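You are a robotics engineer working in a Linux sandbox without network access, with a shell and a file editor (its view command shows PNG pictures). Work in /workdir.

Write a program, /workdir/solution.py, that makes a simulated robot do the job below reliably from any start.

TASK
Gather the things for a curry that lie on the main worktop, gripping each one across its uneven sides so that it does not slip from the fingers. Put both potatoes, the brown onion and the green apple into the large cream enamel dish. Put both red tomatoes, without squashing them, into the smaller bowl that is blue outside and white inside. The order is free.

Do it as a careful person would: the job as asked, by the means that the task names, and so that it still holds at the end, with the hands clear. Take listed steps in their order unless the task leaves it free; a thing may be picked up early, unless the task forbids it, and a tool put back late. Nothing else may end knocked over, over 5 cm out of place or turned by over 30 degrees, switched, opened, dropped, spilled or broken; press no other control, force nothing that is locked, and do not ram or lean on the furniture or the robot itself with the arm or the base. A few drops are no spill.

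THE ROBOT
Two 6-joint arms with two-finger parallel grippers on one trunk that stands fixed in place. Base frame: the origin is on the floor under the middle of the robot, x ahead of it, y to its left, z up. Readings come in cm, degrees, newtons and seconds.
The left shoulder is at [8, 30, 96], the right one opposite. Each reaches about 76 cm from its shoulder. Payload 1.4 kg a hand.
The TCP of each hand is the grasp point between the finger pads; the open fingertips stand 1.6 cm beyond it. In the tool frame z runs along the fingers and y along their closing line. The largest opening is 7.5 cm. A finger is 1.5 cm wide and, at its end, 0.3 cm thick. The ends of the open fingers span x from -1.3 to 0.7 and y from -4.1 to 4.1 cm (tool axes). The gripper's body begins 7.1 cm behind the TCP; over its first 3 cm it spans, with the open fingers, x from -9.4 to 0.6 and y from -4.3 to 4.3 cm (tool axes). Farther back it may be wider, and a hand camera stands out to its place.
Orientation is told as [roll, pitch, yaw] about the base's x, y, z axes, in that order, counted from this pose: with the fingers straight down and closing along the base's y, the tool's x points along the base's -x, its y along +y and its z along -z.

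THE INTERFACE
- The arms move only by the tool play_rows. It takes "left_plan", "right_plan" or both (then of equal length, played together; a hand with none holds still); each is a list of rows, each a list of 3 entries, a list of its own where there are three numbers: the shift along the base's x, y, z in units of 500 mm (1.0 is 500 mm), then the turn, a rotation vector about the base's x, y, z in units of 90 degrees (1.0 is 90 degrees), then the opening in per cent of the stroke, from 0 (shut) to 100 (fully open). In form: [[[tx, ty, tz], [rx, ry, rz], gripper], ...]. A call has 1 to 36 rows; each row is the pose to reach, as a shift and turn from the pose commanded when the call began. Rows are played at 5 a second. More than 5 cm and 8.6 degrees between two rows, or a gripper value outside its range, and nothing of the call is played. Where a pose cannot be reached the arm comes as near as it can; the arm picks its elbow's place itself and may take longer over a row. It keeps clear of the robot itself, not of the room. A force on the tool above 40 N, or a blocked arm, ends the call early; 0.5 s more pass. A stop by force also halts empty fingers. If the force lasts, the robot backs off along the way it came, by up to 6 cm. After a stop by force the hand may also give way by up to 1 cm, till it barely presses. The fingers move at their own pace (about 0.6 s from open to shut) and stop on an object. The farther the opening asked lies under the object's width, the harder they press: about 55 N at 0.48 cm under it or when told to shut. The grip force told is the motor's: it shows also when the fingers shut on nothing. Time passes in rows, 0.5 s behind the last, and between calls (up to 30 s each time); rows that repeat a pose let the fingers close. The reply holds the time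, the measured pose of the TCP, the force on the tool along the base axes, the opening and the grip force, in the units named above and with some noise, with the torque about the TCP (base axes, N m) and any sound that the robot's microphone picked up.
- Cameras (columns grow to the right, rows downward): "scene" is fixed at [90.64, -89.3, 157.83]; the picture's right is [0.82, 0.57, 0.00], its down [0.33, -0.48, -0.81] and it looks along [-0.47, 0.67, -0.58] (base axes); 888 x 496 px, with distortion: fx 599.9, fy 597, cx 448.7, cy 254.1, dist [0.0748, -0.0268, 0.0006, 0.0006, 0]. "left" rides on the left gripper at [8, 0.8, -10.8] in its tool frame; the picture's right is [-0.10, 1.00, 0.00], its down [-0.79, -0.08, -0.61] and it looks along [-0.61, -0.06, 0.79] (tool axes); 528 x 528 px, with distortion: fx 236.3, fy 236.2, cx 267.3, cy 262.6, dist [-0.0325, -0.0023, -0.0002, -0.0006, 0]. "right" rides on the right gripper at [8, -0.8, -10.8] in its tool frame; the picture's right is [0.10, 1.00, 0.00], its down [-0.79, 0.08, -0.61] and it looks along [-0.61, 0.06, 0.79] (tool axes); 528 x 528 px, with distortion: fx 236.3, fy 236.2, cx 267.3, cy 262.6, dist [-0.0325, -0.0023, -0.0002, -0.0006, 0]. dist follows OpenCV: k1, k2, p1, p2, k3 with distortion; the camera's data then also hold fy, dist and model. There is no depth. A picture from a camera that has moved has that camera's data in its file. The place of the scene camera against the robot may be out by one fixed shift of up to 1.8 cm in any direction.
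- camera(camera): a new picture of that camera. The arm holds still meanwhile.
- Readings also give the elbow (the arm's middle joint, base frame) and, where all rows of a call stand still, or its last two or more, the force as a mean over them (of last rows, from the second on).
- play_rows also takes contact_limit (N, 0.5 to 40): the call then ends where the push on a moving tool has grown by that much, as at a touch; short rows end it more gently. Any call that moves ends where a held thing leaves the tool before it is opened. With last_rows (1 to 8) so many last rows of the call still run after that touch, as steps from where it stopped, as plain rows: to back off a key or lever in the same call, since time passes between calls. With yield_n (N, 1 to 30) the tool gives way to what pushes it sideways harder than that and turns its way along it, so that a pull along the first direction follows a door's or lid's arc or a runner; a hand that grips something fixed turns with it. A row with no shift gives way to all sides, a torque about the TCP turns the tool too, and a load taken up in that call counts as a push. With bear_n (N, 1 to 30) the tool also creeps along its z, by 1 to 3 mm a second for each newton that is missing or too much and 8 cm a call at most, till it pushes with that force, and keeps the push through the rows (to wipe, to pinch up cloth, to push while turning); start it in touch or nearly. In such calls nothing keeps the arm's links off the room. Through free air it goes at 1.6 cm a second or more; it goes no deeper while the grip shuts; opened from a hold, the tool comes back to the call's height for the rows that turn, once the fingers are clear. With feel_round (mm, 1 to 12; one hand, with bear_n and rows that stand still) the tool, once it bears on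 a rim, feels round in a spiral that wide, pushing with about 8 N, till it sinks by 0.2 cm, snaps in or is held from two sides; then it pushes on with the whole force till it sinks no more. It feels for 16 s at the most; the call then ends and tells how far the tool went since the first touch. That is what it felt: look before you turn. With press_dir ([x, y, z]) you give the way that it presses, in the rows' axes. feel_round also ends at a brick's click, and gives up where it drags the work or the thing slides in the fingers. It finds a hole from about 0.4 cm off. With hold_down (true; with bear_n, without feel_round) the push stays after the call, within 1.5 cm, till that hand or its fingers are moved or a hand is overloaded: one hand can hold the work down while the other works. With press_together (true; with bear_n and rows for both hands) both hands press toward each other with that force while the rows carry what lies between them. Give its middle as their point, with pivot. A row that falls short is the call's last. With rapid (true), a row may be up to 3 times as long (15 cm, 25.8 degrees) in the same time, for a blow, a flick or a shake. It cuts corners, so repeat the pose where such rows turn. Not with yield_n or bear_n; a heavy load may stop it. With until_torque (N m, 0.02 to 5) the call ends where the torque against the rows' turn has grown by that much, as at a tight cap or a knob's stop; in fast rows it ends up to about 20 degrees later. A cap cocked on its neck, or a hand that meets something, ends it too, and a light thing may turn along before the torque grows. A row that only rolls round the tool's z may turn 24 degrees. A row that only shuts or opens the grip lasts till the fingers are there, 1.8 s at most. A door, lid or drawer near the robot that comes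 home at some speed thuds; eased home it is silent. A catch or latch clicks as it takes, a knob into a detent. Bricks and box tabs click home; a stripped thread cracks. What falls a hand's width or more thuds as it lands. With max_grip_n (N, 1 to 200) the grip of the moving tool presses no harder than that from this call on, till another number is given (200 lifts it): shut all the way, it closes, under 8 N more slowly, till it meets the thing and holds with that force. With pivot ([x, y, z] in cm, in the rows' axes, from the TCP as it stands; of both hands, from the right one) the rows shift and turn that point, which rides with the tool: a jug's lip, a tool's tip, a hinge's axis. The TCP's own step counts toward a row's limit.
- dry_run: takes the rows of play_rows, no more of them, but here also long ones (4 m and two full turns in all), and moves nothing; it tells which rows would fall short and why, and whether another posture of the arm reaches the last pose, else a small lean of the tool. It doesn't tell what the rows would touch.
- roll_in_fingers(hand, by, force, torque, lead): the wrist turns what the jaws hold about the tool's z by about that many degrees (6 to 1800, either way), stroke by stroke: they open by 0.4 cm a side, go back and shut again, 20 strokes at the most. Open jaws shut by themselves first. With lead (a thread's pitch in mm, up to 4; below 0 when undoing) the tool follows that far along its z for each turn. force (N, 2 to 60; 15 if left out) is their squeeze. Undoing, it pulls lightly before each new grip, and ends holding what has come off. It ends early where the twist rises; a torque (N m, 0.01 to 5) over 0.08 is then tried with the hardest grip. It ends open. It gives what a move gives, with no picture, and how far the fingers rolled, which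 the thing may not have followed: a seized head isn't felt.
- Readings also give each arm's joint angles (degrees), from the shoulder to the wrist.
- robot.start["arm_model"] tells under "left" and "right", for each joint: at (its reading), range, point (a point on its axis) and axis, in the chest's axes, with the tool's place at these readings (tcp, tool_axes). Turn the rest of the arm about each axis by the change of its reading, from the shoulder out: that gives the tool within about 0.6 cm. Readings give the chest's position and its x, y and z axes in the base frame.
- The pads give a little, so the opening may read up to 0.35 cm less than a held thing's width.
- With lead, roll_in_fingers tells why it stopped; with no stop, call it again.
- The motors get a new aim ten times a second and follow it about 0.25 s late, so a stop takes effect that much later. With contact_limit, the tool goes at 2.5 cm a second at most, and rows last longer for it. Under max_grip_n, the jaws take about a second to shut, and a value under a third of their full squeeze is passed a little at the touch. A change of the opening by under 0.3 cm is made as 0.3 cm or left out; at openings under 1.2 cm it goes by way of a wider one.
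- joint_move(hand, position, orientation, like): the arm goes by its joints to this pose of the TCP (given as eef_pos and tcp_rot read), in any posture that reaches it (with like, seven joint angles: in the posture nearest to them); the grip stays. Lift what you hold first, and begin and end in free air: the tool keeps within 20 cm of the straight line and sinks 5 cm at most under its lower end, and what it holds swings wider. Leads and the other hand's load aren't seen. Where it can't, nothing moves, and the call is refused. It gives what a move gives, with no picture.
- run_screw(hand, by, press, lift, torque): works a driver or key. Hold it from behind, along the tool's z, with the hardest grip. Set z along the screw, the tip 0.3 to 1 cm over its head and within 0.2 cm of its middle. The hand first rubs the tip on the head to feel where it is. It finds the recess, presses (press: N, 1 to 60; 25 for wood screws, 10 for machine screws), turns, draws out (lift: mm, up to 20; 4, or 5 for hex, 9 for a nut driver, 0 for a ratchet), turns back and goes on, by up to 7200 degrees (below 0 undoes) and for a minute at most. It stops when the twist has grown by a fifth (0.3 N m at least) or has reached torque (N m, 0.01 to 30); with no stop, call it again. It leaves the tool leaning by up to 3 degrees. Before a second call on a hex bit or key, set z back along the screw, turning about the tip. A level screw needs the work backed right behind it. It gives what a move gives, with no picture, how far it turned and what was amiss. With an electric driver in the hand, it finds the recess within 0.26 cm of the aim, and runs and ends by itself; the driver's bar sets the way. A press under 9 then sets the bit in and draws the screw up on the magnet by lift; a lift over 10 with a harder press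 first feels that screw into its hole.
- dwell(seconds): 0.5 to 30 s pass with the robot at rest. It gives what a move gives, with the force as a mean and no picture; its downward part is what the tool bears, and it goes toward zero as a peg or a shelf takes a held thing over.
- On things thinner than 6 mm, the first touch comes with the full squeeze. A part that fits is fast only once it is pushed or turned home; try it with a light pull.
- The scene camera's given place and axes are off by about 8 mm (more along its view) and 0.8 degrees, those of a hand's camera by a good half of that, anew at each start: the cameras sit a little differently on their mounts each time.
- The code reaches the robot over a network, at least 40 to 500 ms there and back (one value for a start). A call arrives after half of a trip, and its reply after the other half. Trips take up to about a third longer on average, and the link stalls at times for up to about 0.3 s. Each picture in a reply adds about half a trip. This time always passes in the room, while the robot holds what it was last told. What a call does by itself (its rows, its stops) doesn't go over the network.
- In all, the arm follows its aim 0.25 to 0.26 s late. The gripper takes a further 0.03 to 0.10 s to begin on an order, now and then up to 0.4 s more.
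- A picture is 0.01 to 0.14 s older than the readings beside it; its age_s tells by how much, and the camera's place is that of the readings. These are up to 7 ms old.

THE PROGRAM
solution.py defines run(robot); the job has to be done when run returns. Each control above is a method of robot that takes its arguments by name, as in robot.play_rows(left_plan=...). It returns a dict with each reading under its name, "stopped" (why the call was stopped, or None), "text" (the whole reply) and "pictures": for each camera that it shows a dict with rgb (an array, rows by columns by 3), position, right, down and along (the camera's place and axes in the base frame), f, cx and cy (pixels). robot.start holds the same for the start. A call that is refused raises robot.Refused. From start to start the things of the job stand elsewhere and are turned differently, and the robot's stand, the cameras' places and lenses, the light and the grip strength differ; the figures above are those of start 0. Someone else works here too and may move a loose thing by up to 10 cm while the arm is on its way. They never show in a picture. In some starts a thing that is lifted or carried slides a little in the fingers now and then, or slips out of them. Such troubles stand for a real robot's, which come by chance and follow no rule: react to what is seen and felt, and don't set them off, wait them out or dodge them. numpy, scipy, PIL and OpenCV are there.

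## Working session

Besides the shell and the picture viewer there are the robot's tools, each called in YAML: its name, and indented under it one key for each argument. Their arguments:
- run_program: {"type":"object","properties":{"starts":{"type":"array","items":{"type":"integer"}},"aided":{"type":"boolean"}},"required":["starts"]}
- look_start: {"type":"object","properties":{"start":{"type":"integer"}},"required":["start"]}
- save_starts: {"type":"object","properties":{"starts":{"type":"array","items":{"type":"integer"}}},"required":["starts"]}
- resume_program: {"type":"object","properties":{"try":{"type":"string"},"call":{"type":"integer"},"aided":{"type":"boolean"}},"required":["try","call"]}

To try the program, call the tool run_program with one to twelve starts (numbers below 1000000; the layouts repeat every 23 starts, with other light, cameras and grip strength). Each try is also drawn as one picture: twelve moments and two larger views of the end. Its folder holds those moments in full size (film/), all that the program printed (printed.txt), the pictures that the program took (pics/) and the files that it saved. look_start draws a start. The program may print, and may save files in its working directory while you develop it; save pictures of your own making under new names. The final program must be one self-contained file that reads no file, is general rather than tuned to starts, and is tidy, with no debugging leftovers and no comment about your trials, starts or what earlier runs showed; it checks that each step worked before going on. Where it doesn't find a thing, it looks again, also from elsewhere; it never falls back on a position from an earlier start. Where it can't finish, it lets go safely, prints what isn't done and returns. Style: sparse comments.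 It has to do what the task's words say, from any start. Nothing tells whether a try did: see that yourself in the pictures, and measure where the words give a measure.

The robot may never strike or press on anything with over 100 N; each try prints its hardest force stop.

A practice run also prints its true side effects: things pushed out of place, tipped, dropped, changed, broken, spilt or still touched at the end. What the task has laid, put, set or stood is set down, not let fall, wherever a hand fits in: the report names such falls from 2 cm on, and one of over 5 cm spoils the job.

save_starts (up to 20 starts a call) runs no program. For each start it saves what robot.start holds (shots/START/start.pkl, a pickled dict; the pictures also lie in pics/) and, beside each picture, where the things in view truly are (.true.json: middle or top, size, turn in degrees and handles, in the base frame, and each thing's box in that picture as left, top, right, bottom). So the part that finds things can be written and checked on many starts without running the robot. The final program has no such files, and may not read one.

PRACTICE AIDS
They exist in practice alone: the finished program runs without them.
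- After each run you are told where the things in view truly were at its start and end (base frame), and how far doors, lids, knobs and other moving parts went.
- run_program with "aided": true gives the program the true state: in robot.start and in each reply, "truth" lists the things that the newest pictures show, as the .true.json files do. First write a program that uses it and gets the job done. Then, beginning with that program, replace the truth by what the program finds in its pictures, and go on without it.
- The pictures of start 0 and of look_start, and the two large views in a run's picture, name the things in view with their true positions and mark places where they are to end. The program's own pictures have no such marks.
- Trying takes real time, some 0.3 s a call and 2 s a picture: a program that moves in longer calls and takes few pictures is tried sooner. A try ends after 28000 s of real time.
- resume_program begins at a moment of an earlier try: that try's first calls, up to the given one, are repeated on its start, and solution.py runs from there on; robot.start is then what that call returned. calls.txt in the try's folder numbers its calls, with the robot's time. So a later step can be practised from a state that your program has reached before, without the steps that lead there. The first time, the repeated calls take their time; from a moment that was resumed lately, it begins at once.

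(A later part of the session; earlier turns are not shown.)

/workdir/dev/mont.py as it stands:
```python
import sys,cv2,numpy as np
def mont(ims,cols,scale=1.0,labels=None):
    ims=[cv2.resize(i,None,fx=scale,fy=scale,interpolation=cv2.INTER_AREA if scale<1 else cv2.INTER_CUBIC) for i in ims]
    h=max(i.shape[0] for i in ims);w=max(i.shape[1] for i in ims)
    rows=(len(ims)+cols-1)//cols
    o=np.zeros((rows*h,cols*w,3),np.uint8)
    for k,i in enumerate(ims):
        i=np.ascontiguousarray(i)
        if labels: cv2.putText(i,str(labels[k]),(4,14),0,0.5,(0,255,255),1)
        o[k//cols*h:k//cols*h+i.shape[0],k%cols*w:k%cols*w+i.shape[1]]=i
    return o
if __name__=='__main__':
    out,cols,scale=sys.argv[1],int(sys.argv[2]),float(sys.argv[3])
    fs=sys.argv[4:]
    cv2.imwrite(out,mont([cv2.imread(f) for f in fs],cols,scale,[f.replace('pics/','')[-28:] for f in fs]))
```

View /workdir/runs/005_start0/film.png

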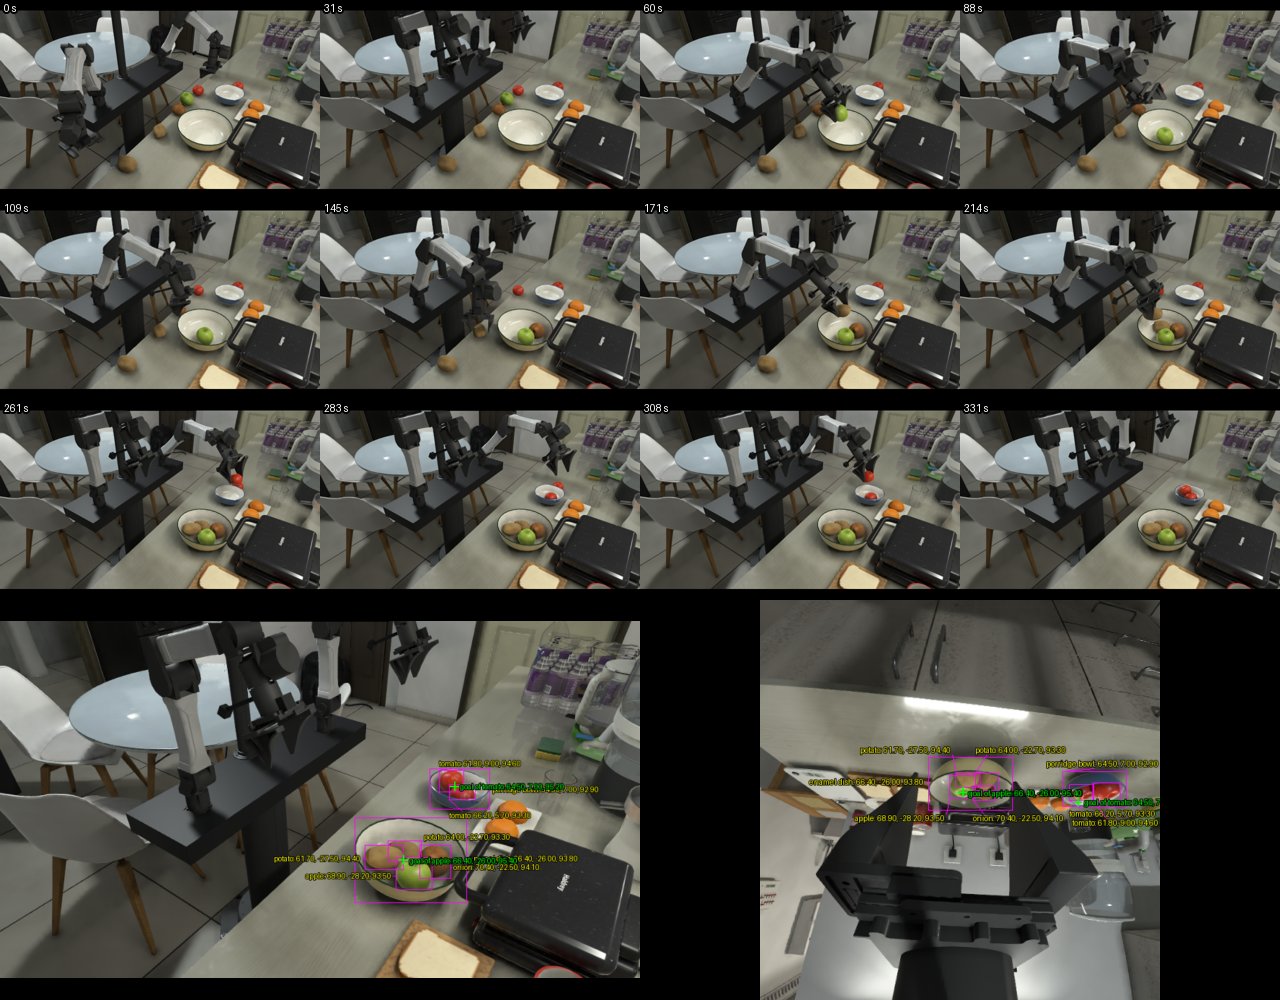

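```bash
cd /workdir && cat runs/005_start0/printed.txt; wc -l parts/*; sed -n '18,125p' runs/005_start0/trace.txt | cut -c1-170
```

```text
   87 parts/p1.py
  140 parts/p2.py
  169 parts/p3.py
  217 parts/p4.py
  235 parts/p5.py
  162 parts/p6.py
  148 parts/p7.py
 1158 total
22   t36 r n10 at [ 32.99 -14.45 111.83] w 7.49 0.1 F [1.2, -1.0, 0.6] 
23 look right on[ 49.2 -17.   92.3] ap[48.2 -8.  93.1] to[48.9  3.5 92.4] to[64.8 19.4 92.4] po[ 50.1 -34.4  92. ]130 di[ 66.6 -26.   97.5] bo[64.6  6.8 95.5] 
24   t38 r n7 at [ 36.36 -24.72 112.2 ] w 7.49 0.1 F [1.9, 0.9, 3.4] 
25 look right ap[48.2 -7.9 93.1] to[48.9  3.5 92.4] on[ 49.2 -17.   92.3] to[64.8 19.4 92.4] po[ 50.1 -34.4  92. ]131 po[ 50.4 -54.7  92. ]-9 di[ 66.6 -26.   97.5] bo[64.
PLAN right apple c0.2 tilt28 slope-1 q456 [41. -3. -4.] span42.8 h9.0 p[47.98 -8.03 92.43] c[-0.58  0.   -0.5 ]
26   t42 r n12 at [ 47.94  -8.18 101.3 ] w 7.49 0.1 F [-0.2, -0.1, 1.7] 
27 look scene to[48.9  3.5 92.4] ap[48.3 -7.9 93.1] on[ 49.2 -17.1  92.3] po[ 50.5 -55.   91.9]-5 po[ 50.1 -34.3  92. ]126 to[65.  19.5 92.4] di[ 66.6 -26.   97.5] bo[64.
28 look right on[ 49.4 -16.9  92.3] ap[48.4 -7.9 93.2] to[49.   3.5 92.4] to[65.  19.5 92.4] bo[64.7  6.9 95.5] 
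PLAN right apple c0.2 tilt27 slope-0 q456 [43.  1.  2.] span43.5 h9.0 p[48.16 -8.02 92.41] c[-0.59 -0.   -0.54]
29   t45 r n6 at [48.34 -7.93 97.47] w 7.49 0.1 F [-0.8, 0.4, 1.7] 
30 look right ap[48.4 -7.8 93.2] on[ 49.4 -16.9  92.3] to[49.1  3.5 92.4] 
31   t47 r n5 at [48.13 -8.   94.77] w 7.49 0.0 F [0.0, 0.7, 2.8] 
32 look right on[ 49.4 -16.9  92.3] ap[48.4 -7.8 93.2] to[49.1  3.5 92.4] 
33   t49 r n4 at [48.15 -7.96 92.46] w 7.49 0.1 F [-2.4, -0.7, -0.4] 
34 look right on[ 49.4 -16.9  92.3] ap[48.4 -7.9 93.2] to[49.   3.5 92.4] 
35   t52 r n6 at [48.21 -7.91 92.39] w 6.84 16.5 F [-2.7, -1.5, -0.3] 
36   t54 r n9 at [ 47.9   -8.02 100.76] w 6.84 16.5 F [2.2, 1.3, -2.7] 
37 look right on[ 49.4 -16.9  92.3] to[49.   3.6 92.4] di[ 66.8 -25.9  97.5] LOAD True [-1.07 -0.06  0.05]
PLAN right dish c3.8 tilt37 slope3 q456 [43. -1. -7.] span48.9 h8.5 p[ 63.92 -25.38  93.37] load at [-1.99  0.4  93.97]
38   t57 r n4 at [ 47.7   -8.24 101.3 ] w 6.84 16.1 F [0.5, 0.1, -4.0] 
39   t60 r n12 at [ 63.66 -25.77 101.91] w 6.84 16.3 F [-2.9, -0.1, -2.8] 
40 look scene po[ 50.7 -54.9  91.9]-1 po[ 50.3 -34.2  92. ]122 to[65.1 19.7 92.4] on[ 49.3 -17.   92.3] di[ 66.8 -25.9  97.5] bo[64.8  6.9 95.5] 
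41 look right di[ 67.  -25.8  97.5] LOAD True [-1.38  0.03  1.12]
PLAN right dish c2.5 tilt46 slope-8 q456 [33.  5. 16.] span49.0 h8.5 p[ 68.05 -28.51  93.81] load at [ 2.72 -2.11 94.  ]
42   t63 r n8 at [ 67.63 -27.93 102.17] w 6.84 16.5 F [-3.3, 0.7, -1.5] 
43 look scene po[ 50.9 -55.   91.9]-1 po[ 50.4 -34.2  92. ]121 on[ 49.6 -17.   92.3] to[65.2 19.8 92.4] di[ 67.  -25.8  97.5] bo[64.9  6.9 95.5] 
44 look right di[ 67.  -25.8  97.5] LOAD False [-1.38  0.03  1.12]
PLAN right dish c2.5 tilt46 slope8 q456 [ 32.  -4. -15.] span48.8 h8.5 p[ 67.35 -22.95  93.75] load at [ 2.07  2.67 93.94]
45   t67 r n9 at [ 67.28 -23.47 101.35] w 6.84 16.0 F [2.9, 0.5, -1.2] 
46 look scene po[ 50.9 -55.   91.9]-1 po[ 50.5 -34.2  92. ]121 on[ 49.6 -17.   92.3] to[65.2 19.9 92.4] di[ 67.  -25.8  97.5] bo[64.9  6.9 95.5] 
47 look right di[ 67.1 -25.8  97.5] LOAD False [-1.38  0.03  1.12]
PLAN right dish c2.9 tilt43 slope-6 q456 [38.  7. 16.] span49.3 h9.0 p[ 66.67 -24.43  93.62] load at [ 1.23  2.04 93.72]
48   t70 r n3 at [ 67.18 -23.74 101.62] w 6.84 16.3 F [5.0, 0.8, -0.5] 
49   t72 r n9 at [ 66.59 -24.1  102.58] w 6.84 16.5 F [1.1, -0.6, -1.3] 
50 look scene po[ 50.9 -55.   91.9]-1 on[ 49.6 -17.   92.3] po[ 50.5 -34.2  92. ]121 to[65.3 20.  92.4] di[ 67.1 -25.8  97.5] bo[64.9  7.  95.5] 
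51 look right di[ 67.1 -25.8  97.5] LOAD True [-1.08  0.05  0.38]
PLAN right dish c3.3 tilt43 slope-1 q456 [37. -2. -0.] span49.2 h9.0 p[ 67.03 -27.35  93.21] load at [ 1.01 -1.48 93.66]
52   t75 r n7 at [ 67.01 -27.26 102.26] w 6.84 15.8 F [0.3, 0.2, -0.5] 
53 look scene po[ 50.9 -55.1  91.9]-1 po[ 50.5 -34.2  92. ]121 on[ 49.6 -17.   92.3] to[65.3 20.  92.4] di[ 67.1 -25.8  97.5] bo[65.   7.  95.5] 
54 look right di[ 67.1 -25.8  97.5] LOAD False [-1.08  0.05  0.38]
55   t79 r n11 at [ 67.22 -27.32  93.93] w 6.84 17.0 F [-3.1, 0.1, -1.4] 
56   t80 r n3 at [ 67.44 -27.31  94.12] w 7.49 0.1 F [-4.1, -0.2, -1.2] 
57   t82 r n7 at [ 67.81 -27.09 102.32] w 7.49 0.0 F [-1.8, -0.9, -2.5] 
58   t88 r n25 at [ 62.11 -24.97 108.32] w 7.49 0.1 F [6.0, 0.1, 2.1] 
59 look right ap[ 68.2 -27.5  94.3] po[ 50.6 -33.9  92. ]117 on[ 49.7 -16.8  92.3] di[ 67.1 -25.8  97.5] 
60 look scene po[ 51.  -55.   91.9]-1 ap[ 68.4 -27.5  94.1] po[ 50.5 -34.   92. ]118 on[ 49.6 -16.8  92.3] to[65.3 20.1 92.4] di[ 67.1 -25.8  97.5] bo[65.   7.1 95.5] 
PLAN right onion c1.3 tilt19 slope0 q456 [ 55.  -5. -17.] span44.7 h9.5 p[ 49.28 -16.83  92.27] c[-0.34 -0.    0.1 ]
61   t94 r n23 at [ 49.79 -16.69 102.  ] w 7.49 0.1 F [4.4, 0.6, 0.9] 
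62 look scene to[49.3  3.8 92.4] po[ 50.5 -34.1  92. ]119 po[ 51.  -55.   91.9]-2 on[ 49.6 -16.8  92.3] ap[ 68.5 -27.5  94. ] to[65.3 20.2 92.4] di[ 67.1 -25.8  97.5] bo[
63 look right on[ 49.6 -16.9  92.3] to[65.3 20.1 92.3] to[49.3  3.7 92.4] po[ 50.6 -34.1  92. ]121 di[ 67.1 -25.8  97.5] bo[65.   7.1 95.5] 
PLAN right onion c0.8 tilt27 slope-0 q456 [40.  1.  2.] span41.3 h9.0 p[ 49.29 -16.97  92.36] c[-0.3   0.    0.23]
64   t97 r n7 at [ 49.27 -16.97 101.59] w 7.49 0.1 F [1.5, 1.1, 0.4] 
65 look scene to[49.3  3.7 92.4] po[ 51.  -55.   91.9]-2 ap[ 68.5 -27.5  94. ] po[ 50.5 -34.1  92. ]121 on[ 49.6 -16.9  92.3] to[65.3 20.2 92.3] di[ 67.1 -25.8  97.5] bo[
66 look right to[49.3  3.7 92.4] on[ 49.7 -16.9  92.3] ap[ 68.5 -27.6  94. ] to[65.3 20.1 92.3] po[ 50.5 -34.   92. ]120 di[ 67.1 -25.8  97.5] bo[65.   7.1 95.5] 
PLAN right onion c0.8 tilt24 slope0 q456 [45.  0.  0.] span42.6 h9.0 p[ 49.33 -16.97  92.3 ] c[-0.32 -0.    0.15]
67   t100 r n6 at [ 49.45 -16.78  97.65] w 7.49 0.1 F [-4.1, -1.5, 0.8] 
68   t102 r n3 at [ 49.38 -16.96  97.45] w 7.49 0.0 F [-0.2, 1.1, 1.7] 
69 look right to[49.2  3.7 92.4] on[ 49.7 -16.9  92.3] to[65.4 20.  92.3] 
70   t104 r n5 at [ 49.44 -16.92  95.08] w 7.49 0.2 F [-1.4, 0.3, 1.0] 
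71   t105 r n3 at [ 49.33 -17.    94.8 ] w 7.49 0.1 F [0.6, 1.1, 1.7] 
72 look right to[49.2  3.7 92.5] on[ 49.7 -16.8  92.3] to[65.4 20.  92.3] 
73   t107 r n5 at [ 49.48 -16.84  92.36] w 7.49 0.2 F [-4.3, -1.9, -0.7] 
74 look right on[ 49.8 -16.8  92.3] to[49.2  3.7 92.5] to[65.3 20.  92.3] 
75   t110 r n6 at [ 49.49 -16.87  92.37] w 6.41 16.1 F [-4.8, -1.7, 0.2] 
76   t112 r n10 at [ 49.26 -16.92 101.75] w 6.41 15.9 F [0.2, -0.1, -3.5] 
77 look right to[49.2  3.7 92.5] to[65.3 19.9 92.3] di[ 67.1 -25.8  97.5] bo[65.   7.  95.5] LOAD True [-0.61 -0.29  0.72]
PLAN right dish c7.0 tilt43 slope35 q456 [  40.   19. -102.] span50.0 h9.0 p[ 70.23 -21.29  95.23] load at [ 3.36  4.23 94.3 ]
78   t114 r n4 at [ 49.09 -17.02 102.51] w 6.41 16.7 F [-1.0, -0.2, -3.4] 
79   t121 r n28 at [ 67.83 -20.99 103.37] w 6.41 16.0 F [-5.0, 0.1, -2.0] 
80 look scene po[ 51.  -55.   91.9]-1 ap[ 68.5 -27.6  94. ] po[ 50.5 -34.1  92. ]121 to[49.3  3.6 92.5] to[65.3 20.  92.3] di[ 67.1 -25.8  97.5] bo[65.   7.  95.5] 
81 look right po[ 50.6 -34.   92. ]118 di[ 67.1 -25.8  97.5] LOAD True [-0.47 -0.2   0.54]
PLAN right dish c7.0 tilt46 slope34 q456 [  38.   24. -103.] span50.0 h9.5 p[ 70.45 -21.46  95.  ] load at [ 3.5   4.18 94.29]
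82   t125 r n12 at [ 70.33 -21.4   94.88] w 6.41 16.4 F [-8.2, 1.1, -2.7] 
83   t127 r n3 at [ 70.61 -21.44  95.58] w 7.42 0.5 F [-4.2, 0.9, 0.8] 
84   t129 r n9 at [ 68.75 -20.87 104.48] w 7.38 0.1 F [5.8, -0.2, 0.5] 
85   t130 r n3 at [ 68.75 -20.87 104.48] w 7.38 0.0 F [6.7, -0.6, 0.5] 
86   t132 r n6 at [ 62.89 -23.25 108.  ] w 7.38 0.0 F [-0.1, 0.1, -2.7] 
87 look right ap[ 68.7 -27.8  94.1] on[ 71.  -22.   93.7] po[ 50.7 -33.9  92. ]114 di[ 67.1 -25.8  97.5] 
88 look scene po[ 51.  -55.   91.9]-2 ap[ 68.9 -27.7  94.1] on[ 71.  -21.9  93.8] po[ 50.6 -34.   92. ]118 to[65.3 20.1 92.3] di[ 67.1 -25.8  97.5] bo[65.   7.  95.5] 
PLAN right potato c2.3 tilt21 slope0 q456 [ 63. -18. -58.] span45.1 h10.0 p[ 50.4  -33.7   92.34] c[-0.19 -0.    0.5 ]
89   t137 r n14 at [ 50.56 -33.8  102.4 ] w 7.38 0.1 F [4.6, -1.0, 1.3] 
90 look scene to[49.3  3.7 92.5] po[ 51.  -55.   91.9]-1 po[ 50.5 -34.1  91.9]119 ap[ 68.9 -27.7  94.1] on[ 71.1 -21.9  93.9] to[65.3 20.1 92.3] di[ 67.1 -25.8  97.5] bo[
91 look right ap[ 68.9 -27.7  94. ] po[ 50.6 -34.1  92. ]121 on[ 71.  -21.8  93.7] di[ 67.1 -25.8  97.5] 
PLAN right potato c2.1 tilt26 slope1 q456 [ 55. -22. -55.] span43.5 h10.0 p[ 50.38 -33.74  92.28] c[-0.2  -0.    0.45]
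92   t140 r n7 at [ 50.31 -33.79  97.51] w 7.38 0.1 F [-2.4, 0.1, -0.4] 
93 look right po[ 50.6 -34.1  92. ]122 po[ 50.9 -54.9  91.9]-1 
94   t142 r n5 at [ 50.6  -33.81  95.21] w 7.38 0.0 F [-5.8, -0.3, -1.9] 
95   t143 r n3 at [ 50.21 -33.81  94.7 ] w 7.38 0.1 F [-3.4, -0.2, -1.2] 
96 look right po[ 50.6 -34.1  92. ]123 
97   t145 r n4 at [ 50.48 -33.65  92.61] w 7.38 0.0 F [-6.7, -0.6, -0.7] 
98   t146 r n3 at [ 50.41 -33.73  92.46] w 7.38 0.0 F [-1.1, -0.2, 1.3] 
99 look right po[ 50.5 -34.   92. ]124 
100   t149 r n6 at [ 50.47 -33.83  92.3 ] w 5.69 16.3 F [-1.5, 0.1, 0.8] 
101   t152 r n10 at [ 50.05 -33.72 101.87] w 5.69 16.5 F [-1.7, -0.8, -2.5] 
102 look right ap[ 68.9 -27.7  94. ] po[ 50.9 -54.8  91.9]-1 di[ 67.1 -25.7  97.5] LOAD True [ 0.29  0.15 -0.08]
PLAN right dish c3.7 tilt37 slope11 q456 [ 44.  -3. -22.] span49.0 h9.5 p[ 63.73 -22.91  93.62] load at [-3.56  3.04 93.55]
103   t154 r n3 at [ 49.95 -33.86 102.52] w 5.69 16.4 F [3.4, 1.0, -2.0] 
104   t157 r n13 at [ 63.17 -23.77 102.69] w 5.69 16.4 F [-0.9, -1.0, -0.2] 
105 look scene po[ 50.9 -54.9  91.9]-2 ap[ 68.9 -27.6  94. ] on[ 71.  -21.7  93.7] to[65.3 20.2 92.3] di[ 67.1 -25.7  97.5] bo[65.   7.1 95.5] 
106 look right ap[ 68.9 -27.6  94. ] on[ 71.  -21.8  93.7] di[ 67.1 -25.7  97.5] LOAD True [0.19 0.04 0.01]
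PLAN right dish c5.7 tilt47 slope13 q456 [ 23.  -6. -23.] span45.7 h8.5 p[ 64.62 -22.43  94.32] load at [-2.57  3.36 94.19]
107   t160 r n5 at [ 64.18 -23.25 101.84] w 5.69 17.3 F [6.3, 1.2, 0.2] 
108 look scene po[ 50.9 -54.9  91.9]-2 ap[ 68.9 -27.6  94. ] on[ 71.  -21.7  93.7] to[65.3 20.3 92.3] di[ 67.1 -25.7  97.5] bo[65.   7.1 95.5] 
109 look right ap[ 68.9 -27.6  94. ] on[ 71.  -21.8  93.8] di[ 67.1 -25.7  97.5] LOAD True [0.14 0.05 0.07]
PLAN right dish c5.4 tilt36 slope9 q456 [ 44.  -3. -18.] span48.7 h9.0 p[ 62.95 -23.12  94.07] load at [-4.21  2.64 93.94]
110   t163 r n3 at [ 64.01 -23.57 101.66] w 5.69 16.0 F [-0.4, 0.4, -4.2] 
111   t164 r n5 at [ 62.79 -23.84 103.37] w 5.69 16.3 F [-6.8, 0.3, -4.4] 
112 look scene po[ 50.9 -54.9  91.9]-2 ap[ 68.9 -27.6  94. ] on[ 71.  -21.8  93.8] to[65.3 20.3 92.3] di[ 67.1 -25.7  97.5] bo[65.   7.1 95.5] 
```

run_program:
  starts: [1,2,3,4,5,6,7,9]
  aided: true

```text
start 1: the program ran to its end; ended at 400 s after 222 calls; force stops 0; side effects: none; picture: runs/006_start1/film.png
truly, at the start (base frame, cm): potato middle [49.2, -37.2, 91.8], turned 84.0 degrees; enamel dish middle [66.4, -21.0, 93.8], turned 90.0 degrees; onion middle [50.1, -18.8, 92.8], turned -13.0 degrees; potato middle [49.2, -54.4, 91.8], turned 119.0 degrees; apple middle [49.9, 4.5, 92.8], turned 179.0 degrees; tomato middle [49.2, 17.3, 92.4]; porridge bowl middle [62.9, 11.4, 92.9], turned -88.0 degrees; tomato middle [66.1, 32.6, 92.4]; worktop top drawer middle [74.7, 29.2, 78.8], slid to 0.0 (shut 0.0, open 54.0); worktop third drawer middle [74.7, 29.2, 64.8], slid to 0.0 (shut 0.0, open 54.0); orange half middle [78.5, 12.5, 93.0], turned 90.0 degrees; plate cupboard right door middle [49.8, -55.5, 49.2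], turned to 0.0 degrees (shut 0.0, open 100.0); plastic board middle [78.5, 8.2, 90.6], turned 90.0 degrees; sponge middle [78.0, 53.0, 91.6]
truly, at the end (base frame, cm): potato middle [69.3, -24.1, 92.9], turned -152.0 degrees; enamel dish middle [66.4, -21.0, 93.8], turned 90.0 degrees; onion middle [70.5, -17.3, 94.4], turned 35.0 degrees; potato middle [64.0, -18.9, 92.5], turned 163.0 degrees; apple middle [62.6, -24.8, 94.2], turned 162.0 degrees; tomato middle [64.6, 10.7, 93.1]; porridge bowl middle [62.9, 11.4, 92.9], turned -88.0 degrees; tomato middle [59.3, 12.2, 95.6]
truly, parts that move: worktop top drawer slides from 0 (shut) to 540 (open) mm: 0 at the start, 0 to 0 on the way, 0 at the end; worktop third drawer slides from 0 (shut) to 540 (open) mm: 0 at the start, 0 to 0 on the way, 0 at the end; plate cupboard right door turns from 0 (shut) to 100 (open) degrees: 0 at the start, 0 to 0 on the way, 0 at the end; sandwich press switch turns from -7 (shut) to 7 (open) degrees: -7 at the start, -7 to -7 on the way, -7 at the end; kitchen scale tare button slides from 0 (shut) to 2 (open) mm: -0 at the start, -0 to -0 on the way, -0 at the end; sandwich press plate turns from 0 (shut) to 100 (open) degrees: 0.1 at the start, 0 to 0.1 on the way, -0 at the end; plate cupboard left door turns from 0 (shut) to 100 (open) degrees: 0 at the start, 0 to 0 on the way, 0 at the end; filter tap turns from 0 (shut) to 60 (open) degrees: -0 at the start, -0 to -0 on the way, -0 at the end

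start 2: the program ran to its end; ended at 341 s after 211 calls; force stops 0; side effects: none; picture: runs/006_start2/film.png
truly, at the start (base frame, cm): potato middle [50.1, -30.6, 91.8], turned 94.0 degrees; enamel dish middle [66.4, -21.0, 93.8], turned 90.0 degrees; onion middle [51.8, -7.6, 92.8], turned -91.0 degrees; potato middle [59.6, -44.8, 91.8], turned 160.0 degrees; apple middle [60.6, -2.0, 92.8], turned -72.0 degrees; tomato middle [50.0, 22.3, 92.4]; porridge bowl middle [62.7, 12.6, 92.9], turned 177.0 degrees; tomato middle [51.9, 40.3, 92.4]; plate cupboard right door middle [49.8, -55.5, 49.2], turned to 0.0 degrees (shut 0.0, open 100.0)
truly, at the end (base frame, cm): potato middle [68.9, -17.7, 92.6], turned -180.0 degrees; enamel dish middle [66.4, -21.0, 93.8], turned 90.0 degrees; onion middle [65.4, -24.0, 93.5], turned -93.0 degrees; potato middle [61.6, -18.7, 94.0], turned -179.0 degrees; apple middle [71.3, -23.0, 94.1], turned -41.0 degrees; tomato middle [64.6, 12.0, 93.2]; porridge bowl middle [62.7, 12.6, 92.9], turned 177.0 degrees; tomato middle [59.5, 14.0, 95.0]
truly, parts that move: plate cupboard right door turns from 0 (shut) to 100 (open) degrees: 0 at the start, 0 to 0 on the way, 0 at the end; sandwich press switch turns from -7 (shut) to 7 (open) degrees: -7 at the start, -7 to -7 on the way, -7 at the end; sandwich press plate turns from 0 (shut) to 100 (open) degrees: 0.1 at the start, -0 to 0.1 on the way, -0 at the end; plate cupboard left door turns from 0 (shut) to 100 (open) degrees: 0 at the start, 0 to 0 on the way, 0 at the end; kitchen scale tare button slides from 0 (shut) to 2 (open) mm: -0 at the start, -0 to -0 on the way, -0 at the end; worktop top drawer slides from 0 (shut) to 540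 (open) mm: 0 at the start, 0 to 0 on the way, 0 at the end; filter tap turns from 0 (shut) to 60 (open) degrees: -0 at the start, -0 to -0 on the way, -0 at the end; worktop third drawer slides from 0 (shut) to 540 (open) mm: 0 at the start, 0 to 0 on the way, 0 at the end
solution.py:1190: RuntimeWarning: invalid value encountered in arccos
  say("PLAN", arm.name, thing.kind, f"c{pl.cost:.1f} tilt{np.degrees(np.arccos(-ax[2,2])):.0f} slope{np.degrees(np.arcsin(ax[2,1])):.0f} q456 {q[3:].round()} span{span:.1f} h{pl.height} p{p}", f"load at {p + ax @ arm.load_place - thing.place * [1, 1, 0]}" if arm.load else f"c{(thing.place - p) @ ax}")

start 3: the program ran to its end; ended at 395 s after 255 calls; force stops 0; side effects: none; picture: runs/006_start3/film.png
truly, at the start (base frame, cm): potato middle [50.3, -27.5, 91.8], turned -77.0 degrees; enamel dish middle [66.4, -16.0, 93.8], turned 90.0 degrees; onion middle [48.8, -11.5, 92.8], turned -14.0 degrees; potato middle [64.5, -46.1, 91.8], turned -14.0 degrees; apple middle [49.4, 1.6, 92.8], turned 169.0 degrees; tomato middle [51.8, 21.4, 92.4]; porridge bowl middle [64.5, 17.0, 92.9], turned 90.0 degrees; tomato middle [58.6, 31.7, 92.4]; worktop top drawer middle [74.7, 34.2, 78.8], slid to 0.0 (shut 0.0, open 54.0); orange half middle [78.5, 17.5, 93.0], turned 90.0 degrees; plastic board middle [78.5, 13.2, 90.6], turned 90.0 degrees; worktop third drawer middle [74.7, 34.2, 64.8], slid to 0.0 (shut 0.0, open 54.0); orange half middle [78.5, 9.0, 93.0], turned 90.0 degrees
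truly, at the end (base frame, cm): potato middle [63.4, -14.9, 93.7], turned -23.0 degrees; enamel dish middle [66.4, -16.0, 93.8], turned 90.0 degrees; onion middle [68.4, -18.9, 93.5], turned -33.0 degrees; potato middle [63.6, -20.3, 95.0], turned 73.0 degrees; apple middle [68.8, -12.0, 93.7], turned 54.0 degrees; tomato middle [66.3, 16.5, 93.2]; porridge bowl middle [64.5, 17.0, 92.9], turned 90.0 degrees; tomato middle [60.8, 16.5, 95.9]
truly, parts that move: worktop top drawer slides from 0 (shut) to 540 (open) mm: 0 at the start, 0 to 0 on the way, 0 at the end; worktop third drawer slides from 0 (shut) to 540 (open) mm: 0 at the start, 0 to 0 on the way, 0 at the end; sandwich press switch turns from -7 (shut) to 7 (open) degrees: -7 at the start, -7 to -7 on the way, -7 at the end; sandwich press plate turns from 0 (shut) to 100 (open) degrees: 0.1 at the start, -0 to 0.1 on the way, -0 at the end; plate cupboard left door turns from 0 (shut) to 100 (open) degrees: 0 at the start, 0 to 0 on the way, 0 at the end; kitchen scale tare button slides from 0 (shut) to 2 (open) mm: -0 at the start, -0 to -0 on the way, -0 at the end; filter tap turns from 0 (shut) to 60 (open) degrees: -0 at the start, -0 to -0 on the way, -0 at the end; juicer cone turns from 0 (shut) to 360 (open) degrees: -0 at the start, -0 to -0 on the way, -0 at the end

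start 4: the program ran to its end; ended at 355 s after 226 calls; force stops 0; side effects: apple was let fall 2 cm into its place; picture: runs/006_start4/film.png
truly, at the start (base frame, cm): potato middle [50.1, -30.6, 91.8], turned 94.0 degrees; enamel dish middle [66.4, -21.0, 93.8], turned 90.0 degrees; onion middle [50.6, -20.5, 92.8], turned -179.0 degrees; potato middle [53.5, -43.3, 91.8], turned 107.0 degrees; apple middle [62.4, -4.6, 92.8], turned 98.0 degrees; tomato middle [50.5, 16.6, 92.4]; porridge bowl middle [64.5, 12.0, 92.9], turned 90.0 degrees; tomato middle [51.1, 32.9, 92.4]; plate cupboard right door middle [49.8, -55.5, 49.2], turned to 0.0 degrees (shut 0.0, open 100.0)
truly, at the end (base frame, cm): potato middle [68.4, -23.4, 92.5], turned -144.0 degrees; enamel dish middle [66.4, -21.0, 93.8], turned 90.0 degrees; onion middle [65.1, -17.7, 93.5], turned 163.0 degrees; potato middle [61.5, -22.9, 93.7], turned -170.0 degrees; apple middle [70.9, -17.6, 95.1], turned 64.0 degrees; tomato middle [66.3, 11.9, 93.2]; porridge bowl middle [64.5, 12.0, 92.9], turned 90.0 degrees; tomato middle [60.8, 12.2, 95.9]
truly, parts that move: plate cupboard right door turns from 0 (shut) to 100 (open) degrees: 0 at the start, 0 to 0 on the way, 0 at the end; sandwich press switch turns from -7 (shut) to 7 (open) degrees: -7 at the start, -7 to -7 on the way, -7 at the end; sandwich press plate turns from 0 (shut) to 100 (open) degrees: 0.1 at the start, -0 to 0.1 on the way, -0 at the end; plate cupboard left door turns from 0 (shut) to 100 (open) degrees: 0 at the start, 0 to 0 on the way, 0 at the end; worktop top drawer slides from 0 (shut) to 540 (open) mm: 0 at the start, 0 to 0 on the way, 0 at the end; filter tap turns from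 0 (shut) to 60 (open) degrees: -0 at the start, -0 to -0 on the way, -0 at the end; worktop third drawer slides from 0 (shut) to 540 (open) mm: 0 at the start, 0 to 0 on the way, 0 at the end; juicer cone turns from 0 (shut) to 360 (open) degrees: -0 at the start, -0 to -0 on the way, -0 at the end

start 5: the program ran to its end; ended at 402 s after 240 calls; force stops 0; side effects: apple was let fall 3 cm into its place; picture: runs/006_start5/film.png
truly, at the start (base frame, cm): potato middle [51.3, -26.6, 91.8], turned -80.0 degrees; enamel dish middle [66.4, -21.0, 93.8], turned 90.0 degrees; onion middle [50.6, -12.4, 92.8], turned -178.0 degrees; potato middle [63.1, -42.3, 91.8], turned -144.0 degrees; apple middle [59.8, -2.3, 92.8], turned 117.0 degrees; tomato middle [52.6, 25.3, 92.4]; porridge bowl middle [64.5, 12.0, 92.9], turned 90.0 degrees; tomato middle [60.6, 36.5, 92.4]; worktop top drawer middle [74.7, 29.2, 78.8], slid to 0.0 (shut 0.0, open 54.0); slice of bread middle [80.6, -38.2, 92.1]; worktop third drawer middle [74.7, 29.2, 64.8], slid to 0.0 (shut 0.0, open 54.0); orange half middle [78.5, 12.5, 93.0], turned 90.0 degrees; plate cupboard left door middle [49.8, -15.1, 49.2], turned to 0.0 degrees (shut 0.0, open 100.0); sandwich press switch middle [82.7, -26.5, 92.5], turned to -7.0 degrees (shut -7.0, open 7.0); bread board middle [80.5, -44.5, 90.7], turned 90.0 degrees; sponge middle [78.0, 53.0, 91.6]
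truly, at the end (base frame, cm): potato middle [65.6, -17.8, 93.9], turned -42.0 degrees; enamel dish middle [66.4, -21.0, 93.8], turned 90.0 degrees; onion middle [69.2, -23.1, 93.5], turned -172.0 degrees; potato middle [66.9, -27.6, 94.3], turned -168.0 degrees; apple middle [62.4, -23.3, 93.7], turned 107.0 degrees; tomato middle [66.3, 11.1, 93.2]; porridge bowl middle [64.5, 12.0, 92.9], turned 90.0 degrees; tomato middle [61.7, 14.2, 95.4]
truly, parts that move: worktop top drawer slides from 0 (shut) to 540 (open) mm: 0 at the start, 0 to 0 on the way, 0 at the end; worktop third drawer slides from 0 (shut) to 540 (open) mm: 0 at the start, 0 to 0 on the way, 0 at the end; plate cupboard left door turns from 0 (shut) to 100 (open) degrees: 0 at the start, 0 to 0 on the way, 0 at the end; sandwich press switch turns from -7 (shut) to 7 (open) degrees: -7 at the start, -7 to -7 on the way, -7 at the end; sandwich press plate turns from 0 (shut) to 100 (open) degrees: 0.1 at the start, -0 to 0.1 on the way, -0 at the end; kitchen scale tare button slides from 0 (shut) to 2 (open) mm: -0 at the start, -0 to -0 on the way, -0 at the end; juicer cone turns from 0 (shut) to 360 (open) degrees: -0 at the start, -0 to -0 on the way, -0 at the end; filter tap turns from 0 (shut) to 60 (open) degrees: -0 at the start, -0 to -0 on the way, -0 at the end

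start 6: the program ran to its end; ended at 339 s after 227 calls; force stops 0; side effects: none; picture: runs/006_start6/film.png
truly, at the start (base frame, cm): potato middle [50.2, -31.0, 91.8], turned -82.0 degrees; enamel dish middle [66.4, -21.0, 93.8], turned 90.0 degrees; onion middle [50.9, -16.1, 92.8], turned -179.0 degrees; potato middle [56.8, -51.4, 91.8], turned -12.0 degrees; apple middle [50.4, 2.3, 92.8], turned 81.0 degrees; tomato middle [49.7, 14.6, 92.4]; porridge bowl middle [63.2, 19.1, 92.9], turned 0.0 degrees; tomato middle [49.5, 32.2, 92.4]; plate cupboard right door middle [49.8, -55.5, 49.2], turned to 0.0 degrees (shut 0.0, open 100.0); worktop top drawer middle [74.7, 29.2, 78.8], slid to 0.0 (shut 0.0, open 54.0)
truly, at the end (base frame, cm): potato middle [70.6, -21.5, 92.8], turned 88.0 degrees; enamel dish middle [66.4, -21.0, 93.8], turned 90.0 degrees; onion middle [65.6, -26.0, 93.8], turned -162.0 degrees; potato middle [61.1, -22.6, 95.4], turned -9.0 degrees; apple middle [65.0, -18.4, 93.5], turned 59.0 degrees; tomato middle [59.6, 19.2, 95.3]; porridge bowl middle [63.2, 19.1, 92.9], turned 0.0 degrees; tomato middle [65.3, 18.7, 93.2]
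truly, parts that move: plate cupboard right door turns from 0 (shut) to 100 (open) degrees: 0 at the start, 0 to 0 on the way, 0 at the end; worktop top drawer slides from 0 (shut) to 540 (open) mm: 0 at the start, 0 to 0 on the way, 0 at the end; sandwich press switch turns from -7 (shut) to 7 (open) degrees: -7 at the start, -7 to -7 on the way, -7 at the end; sandwich press plate turns from 0 (shut) to 100 (open) degrees: 0.1 at the start, 0 to 0.1 on the way, -0 at the end; plate cupboard left door turns from 0 (shut) to 100 (open) degrees: 0 at the start, 0 to 0 on the way, 0 at the end; kitchen scale tare button slides from 0 (shut) to 2 (open) mm: -0 at the start, -0 to -0 on the way, -0 at the end; filter tap turns from 0 (shut) to 60 (open) degrees: -0 at the start, -0 to -0 on the way, -0 at the end; worktop third drawer slides from 0 (shut) to 540 (open) mm: 0 at the start, 0 to 0 on the way, 0 at the end

start 7: the program ran to its end; ended at 326 s after 216 calls; force stops 0; side effects: none; picture: runs/006_start7/film.png
truly, at the start (base frame, cm): potato middle [50.7, -28.9, 91.8], turned -166.0 degrees; enamel dish middle [66.4, -21.0, 93.8], turned 90.0 degrees; onion middle [52.1, -14.2, 92.8], turned -85.0 degrees; potato middle [60.2, -46.8, 91.8], turned -5.0 degrees; apple middle [61.6, -2.3, 92.8], turned 29.0 degrees; tomato middle [49.6, 8.7, 92.4]; porridge bowl middle [63.4, 14.1, 92.9], turned 179.0 degrees; tomato middle [54.3, 29.3, 92.4]; worktop top drawer middle [74.7, 29.2, 78.8], slid to 0.0 (shut 0.0, open 54.0); worktop third drawer middle [74.7, 29.2, 64.8], slid to 0.0 (shut 0.0, open 54.0); orange half middle [78.5, 12.5, 93.0], turned 90.0 degrees; plate cupboard right door middle [49.8, -55.5, 49.2],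 turned to 0.0 degrees (shut 0.0, open 100.0); plastic board middle [78.5, 8.2, 90.6], turned 90.0 degrees; sponge middle [78.0, 53.0, 91.6]
truly, at the end (base frame, cm): potato middle [68.7, -23.0, 92.6], turned -156.0 degrees; enamel dish middle [66.4, -21.1, 93.8], turned 90.0 degrees; onion middle [67.1, -17.0, 93.5], turned -127.0 degrees; potato middle [62.5, -21.1, 93.5], turned 3.0 degrees; apple middle [64.6, -26.7, 94.9], turned 41.0 degrees; tomato middle [64.4, 12.8, 93.1]; porridge bowl middle [63.4, 14.1, 92.9], turned 179.0 degrees; tomato middle [60.7, 16.6, 95.8]
truly, parts that move: worktop top drawer slides from 0 (shut) to 540 (open) mm: 0 at the start, 0 to 0 on the way, 0 at the end; worktop third drawer slides from 0 (shut) to 540 (open) mm: 0 at the start, 0 to 0 on the way, 0 at the end; plate cupboard right door turns from 0 (shut) to 100 (open) degrees: 0 at the start, 0 to 0 on the way, 0 at the end; sandwich press switch turns from -7 (shut) to 7 (open) degrees: -7 at the start, -7 to -7 on the way, -7 at the end; sandwich press plate turns from 0 (shut) to 100 (open) degrees: 0.1 at the start, -0 to 0.1 on the way, -0 at the end; plate cupboard left door turns from 0 (shut) to 100 (open) degrees: 0 at the start, 0 to 0 on the way, 0 at the end; kitchen scale tare button slides from 0 (shut) to 2 (open) mm: -0 at the start, -0 to -0 on the way, -0 at the end; filter tap turns from 0 (shut) to 60 (open) degrees: -0 at the start, -0 to -0 on the way, -0 at the end

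start 9: the program ran to its end; ended at 360 s after 222 calls; force stops 0; side effects: none; picture: runs/006_start9/film.png
truly, at the start (base frame, cm): potato middle [50.6, -13.6, 91.8], turned -93.0 degrees; enamel dish middle [66.4, -11.0, 93.8], turned 90.0 degrees; onion middle [50.0, 5.0, 92.8], turned 1.0 degrees; potato middle [65.7, -31.7, 91.8], turned -40.0 degrees; apple middle [61.2, 8.4, 92.8], turned -64.0 degrees; tomato middle [50.1, 19.4, 92.4]; porridge bowl middle [64.5, 22.0, 92.9], turned 90.0 degrees; tomato middle [59.3, 36.2, 92.4]; worktop top drawer middle [74.7, 39.2, 78.8], slid to 0.0 (shut 0.0, open 54.0); orange half middle [78.5, 22.5, 93.0], turned 90.0 degrees; plastic board middle [78.5, 18.2, 90.6], turned 90.0 degrees; slice of bread middle [80.6, -28.2, 92.1]; bread board middle [80.5, -34.5, 90.7], turned 90.0 degrees; orange half middle [78.5, 14.0, 93.0], turned 90.0 degrees; slice of bread middle [80.6, -41.0, 92.1]; worktop third drawer middle [74.7, 39.2, 64.8], slid to 0.0 (shut 0.0, open 54.0)
truly, at the end (base frame, cm): potato middle [63.1, -9.3, 92.6], turned -53.0 degrees; enamel dish middle [66.4, -11.0, 93.8], turned 90.0 degrees; onion middle [69.1, -13.4, 93.5], turned 22.0 degrees; potato middle [63.1, -14.4, 94.3], turned 48.0 degrees; apple middle [69.0, -7.0, 93.9], turned -116.0 degrees; tomato middle [66.2, 21.4, 93.2]; porridge bowl middle [64.5, 22.0, 92.9], turned 90.0 degrees; tomato middle [60.9, 22.9, 95.5]
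truly, parts that move: worktop top drawer slides from 0 (shut) to 540 (open) mm: 0 at the start, 0 to 0 on the way, 0 at the end; worktop third drawer slides from 0 (shut) to 540 (open) mm: 0 at the start, 0 to 0 on the way, 0 at the end; plate cupboard right door turns from 0 (shut) to 100 (open) degrees: 0 at the start, 0 to 0 on the way, 0 at the end; sandwich press switch turns from -7 (shut) to 7 (open) degrees: -7 at the start, -7 to -7 on the way, -7 at the end; sandwich press plate turns from 0 (shut) to 100 (open) degrees: 0.1 at the start, -0 to 0.1 on the way, -0 at the end; plate cupboard left door turns from 0 (shut) to 100 (open) degrees: 0 at the start, 0 to 0 on the way, 0 at the end; kitchen scale tare button slides from 0 (shut) to 2 (open) mm: -0 at the start, -0 to -0 on the way, -0 at the end; filter tap turns from 0 (shut) to 60 (open) degrees: -0 at the start, -0 to -0 on the way, -0 at the end
```

```bash
cd /workdir && ls runs/005_start0/pics | grep png | sed -n '15,30p' | tr '\n' ' '; python3 dev/mont.py pics/m9.png 4 0.7 runs/005_start0/pics/{034,037,041,044,051,077,081,106}_right.png
```

```text
033_scene.png 034_right.png 036_right.png 038_right.png 041_right.png 045_right.png 049_scene.png 050_right.png 052_scene.png 053_right.png 055_scene.png 056_right.png 059_scene.png 060_right.png 062_scene.png 063_right.png [ WARN:0@0.038] global loadsave.cpp:275 findDecoder imread_('runs/005_start0/pics/037_right.png'): can't open/read file: check file path/integrity
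[ WARN:0@0.053] global loadsave.cpp:275 findDecoder imread_('runs/005_start0/pics/044_right.png'): can't open/read file: check file path/integrity
[ WARN:0@0.053] global loadsave.cpp:275 findDecoder imread_('runs/005_start0/pics/051_right.png'): can't open/read file: check file path/integrity
[ WARN:0@0.053] global loadsave.cpp:275 findDecoder imread_('runs/005_start0/pics/077_right.png'): can't open/read file: check file path/integrity
[ WARN:0@0.067] global loadsave.cpp:275 findDecoder imread_('runs/005_start0/pics/106_right.png'): can't open/read file: check file path/integrity
Traceback (most recent call last):
  File "/workdir/dev/mont.py", line 15, in <module>
    cv2.imwrite(out,mont([cv2.imread(f) for f in fs],cols,scale,[f.replace('pics/','')[-28:] for f in fs]))
                    ~~~~^^^^^^^^^^^^^^^^^^^^^^^^^^^^^^^^^^^^^^^^^^^^^^^^^^^^^^^^^^^^^^^^^^^^^^^^^^^^^^^^^^
  File "/workdir/dev/mont.py", line 3, in mont
    ims=[cv2.resize(i,None,fx=scale,fy=scale,interpolation=cv2.INTER_AREA if scale<1 else cv2.INTER_CUBIC) for i in ims]
         ~~~~~~~~~~^^^^^^^^^^^^^^^^^^^^^^^^^^^^^^^^^^^^^^^^^^^^^^^^^^^^^^^^^^^^^^^^^^^^^^^^^^^^^^^^^^^^^^^
cv2.error: OpenCV(4.12.0) /io/opencv/modules/imgproc/src/resize.cpp:4208: error: (-215:Assertion failed) !ssize.empty() in function 'resize'
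```

```bash
cd /workdir && grep -H SETBACK runs/006*/trace.txt; grep -H . runs/006*/printed.txt | cut -c1-200; grep -h "^[0-9]*   t" runs/006*/trace.txt | grep -v "\] $" | cut -c1-260 | head -20; for d in runs/006*; do echo $d $(grep -c "LOAD True" $d/trace.txt) $(grep -c "LOAD False" $d/trace.txt); done
cat > dev/show.py <<'E'
import sys,pickle,cv2; sys.path.insert(0,'dev')
from mont import mont
ims=[];lab=[]
for a in sys.argv[3:]:
    if not a.isdigit(): L=pickle.load(open(f'runs/{a}/log.pkl','rb')); run=a; continue
    for k,p in L[int(a)][2]['pictures'].items(): ims.append(cv2.imdecode(p['rgb'],1)[...,::-1]); lab.append(f'{run} {a} {k}')
cv2.imwrite('pics/show.png',mont(ims,int(sys.argv[1]),float(sys.argv[2]),lab))
E
python3 dev/show.py 4 0.7 005_start0 34 37 41 44 51 77 81 106
```

```text
runs/006_start2/printed.txt:solution.py:1190: RuntimeWarning: invalid value encountered in arccos
runs/006_start2/printed.txt:  say("PLAN", arm.name, thing.kind, f"c{pl.cost:.1f} tilt{np.degrees(np.arccos(-ax[2,2])):.0f} slope{np.degrees(np.arcsin(ax[2,1])):.0f} q456 {q[3:].round()} span{span:.1f}
runs/006_start1 20 0
runs/006_start2 19 0
runs/006_start3 28 2
runs/006_start4 24 0
runs/006_start5 24 1
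runs/006_start6 18 3
runs/006_start7 17 1
runs/006_start9 19 4
```

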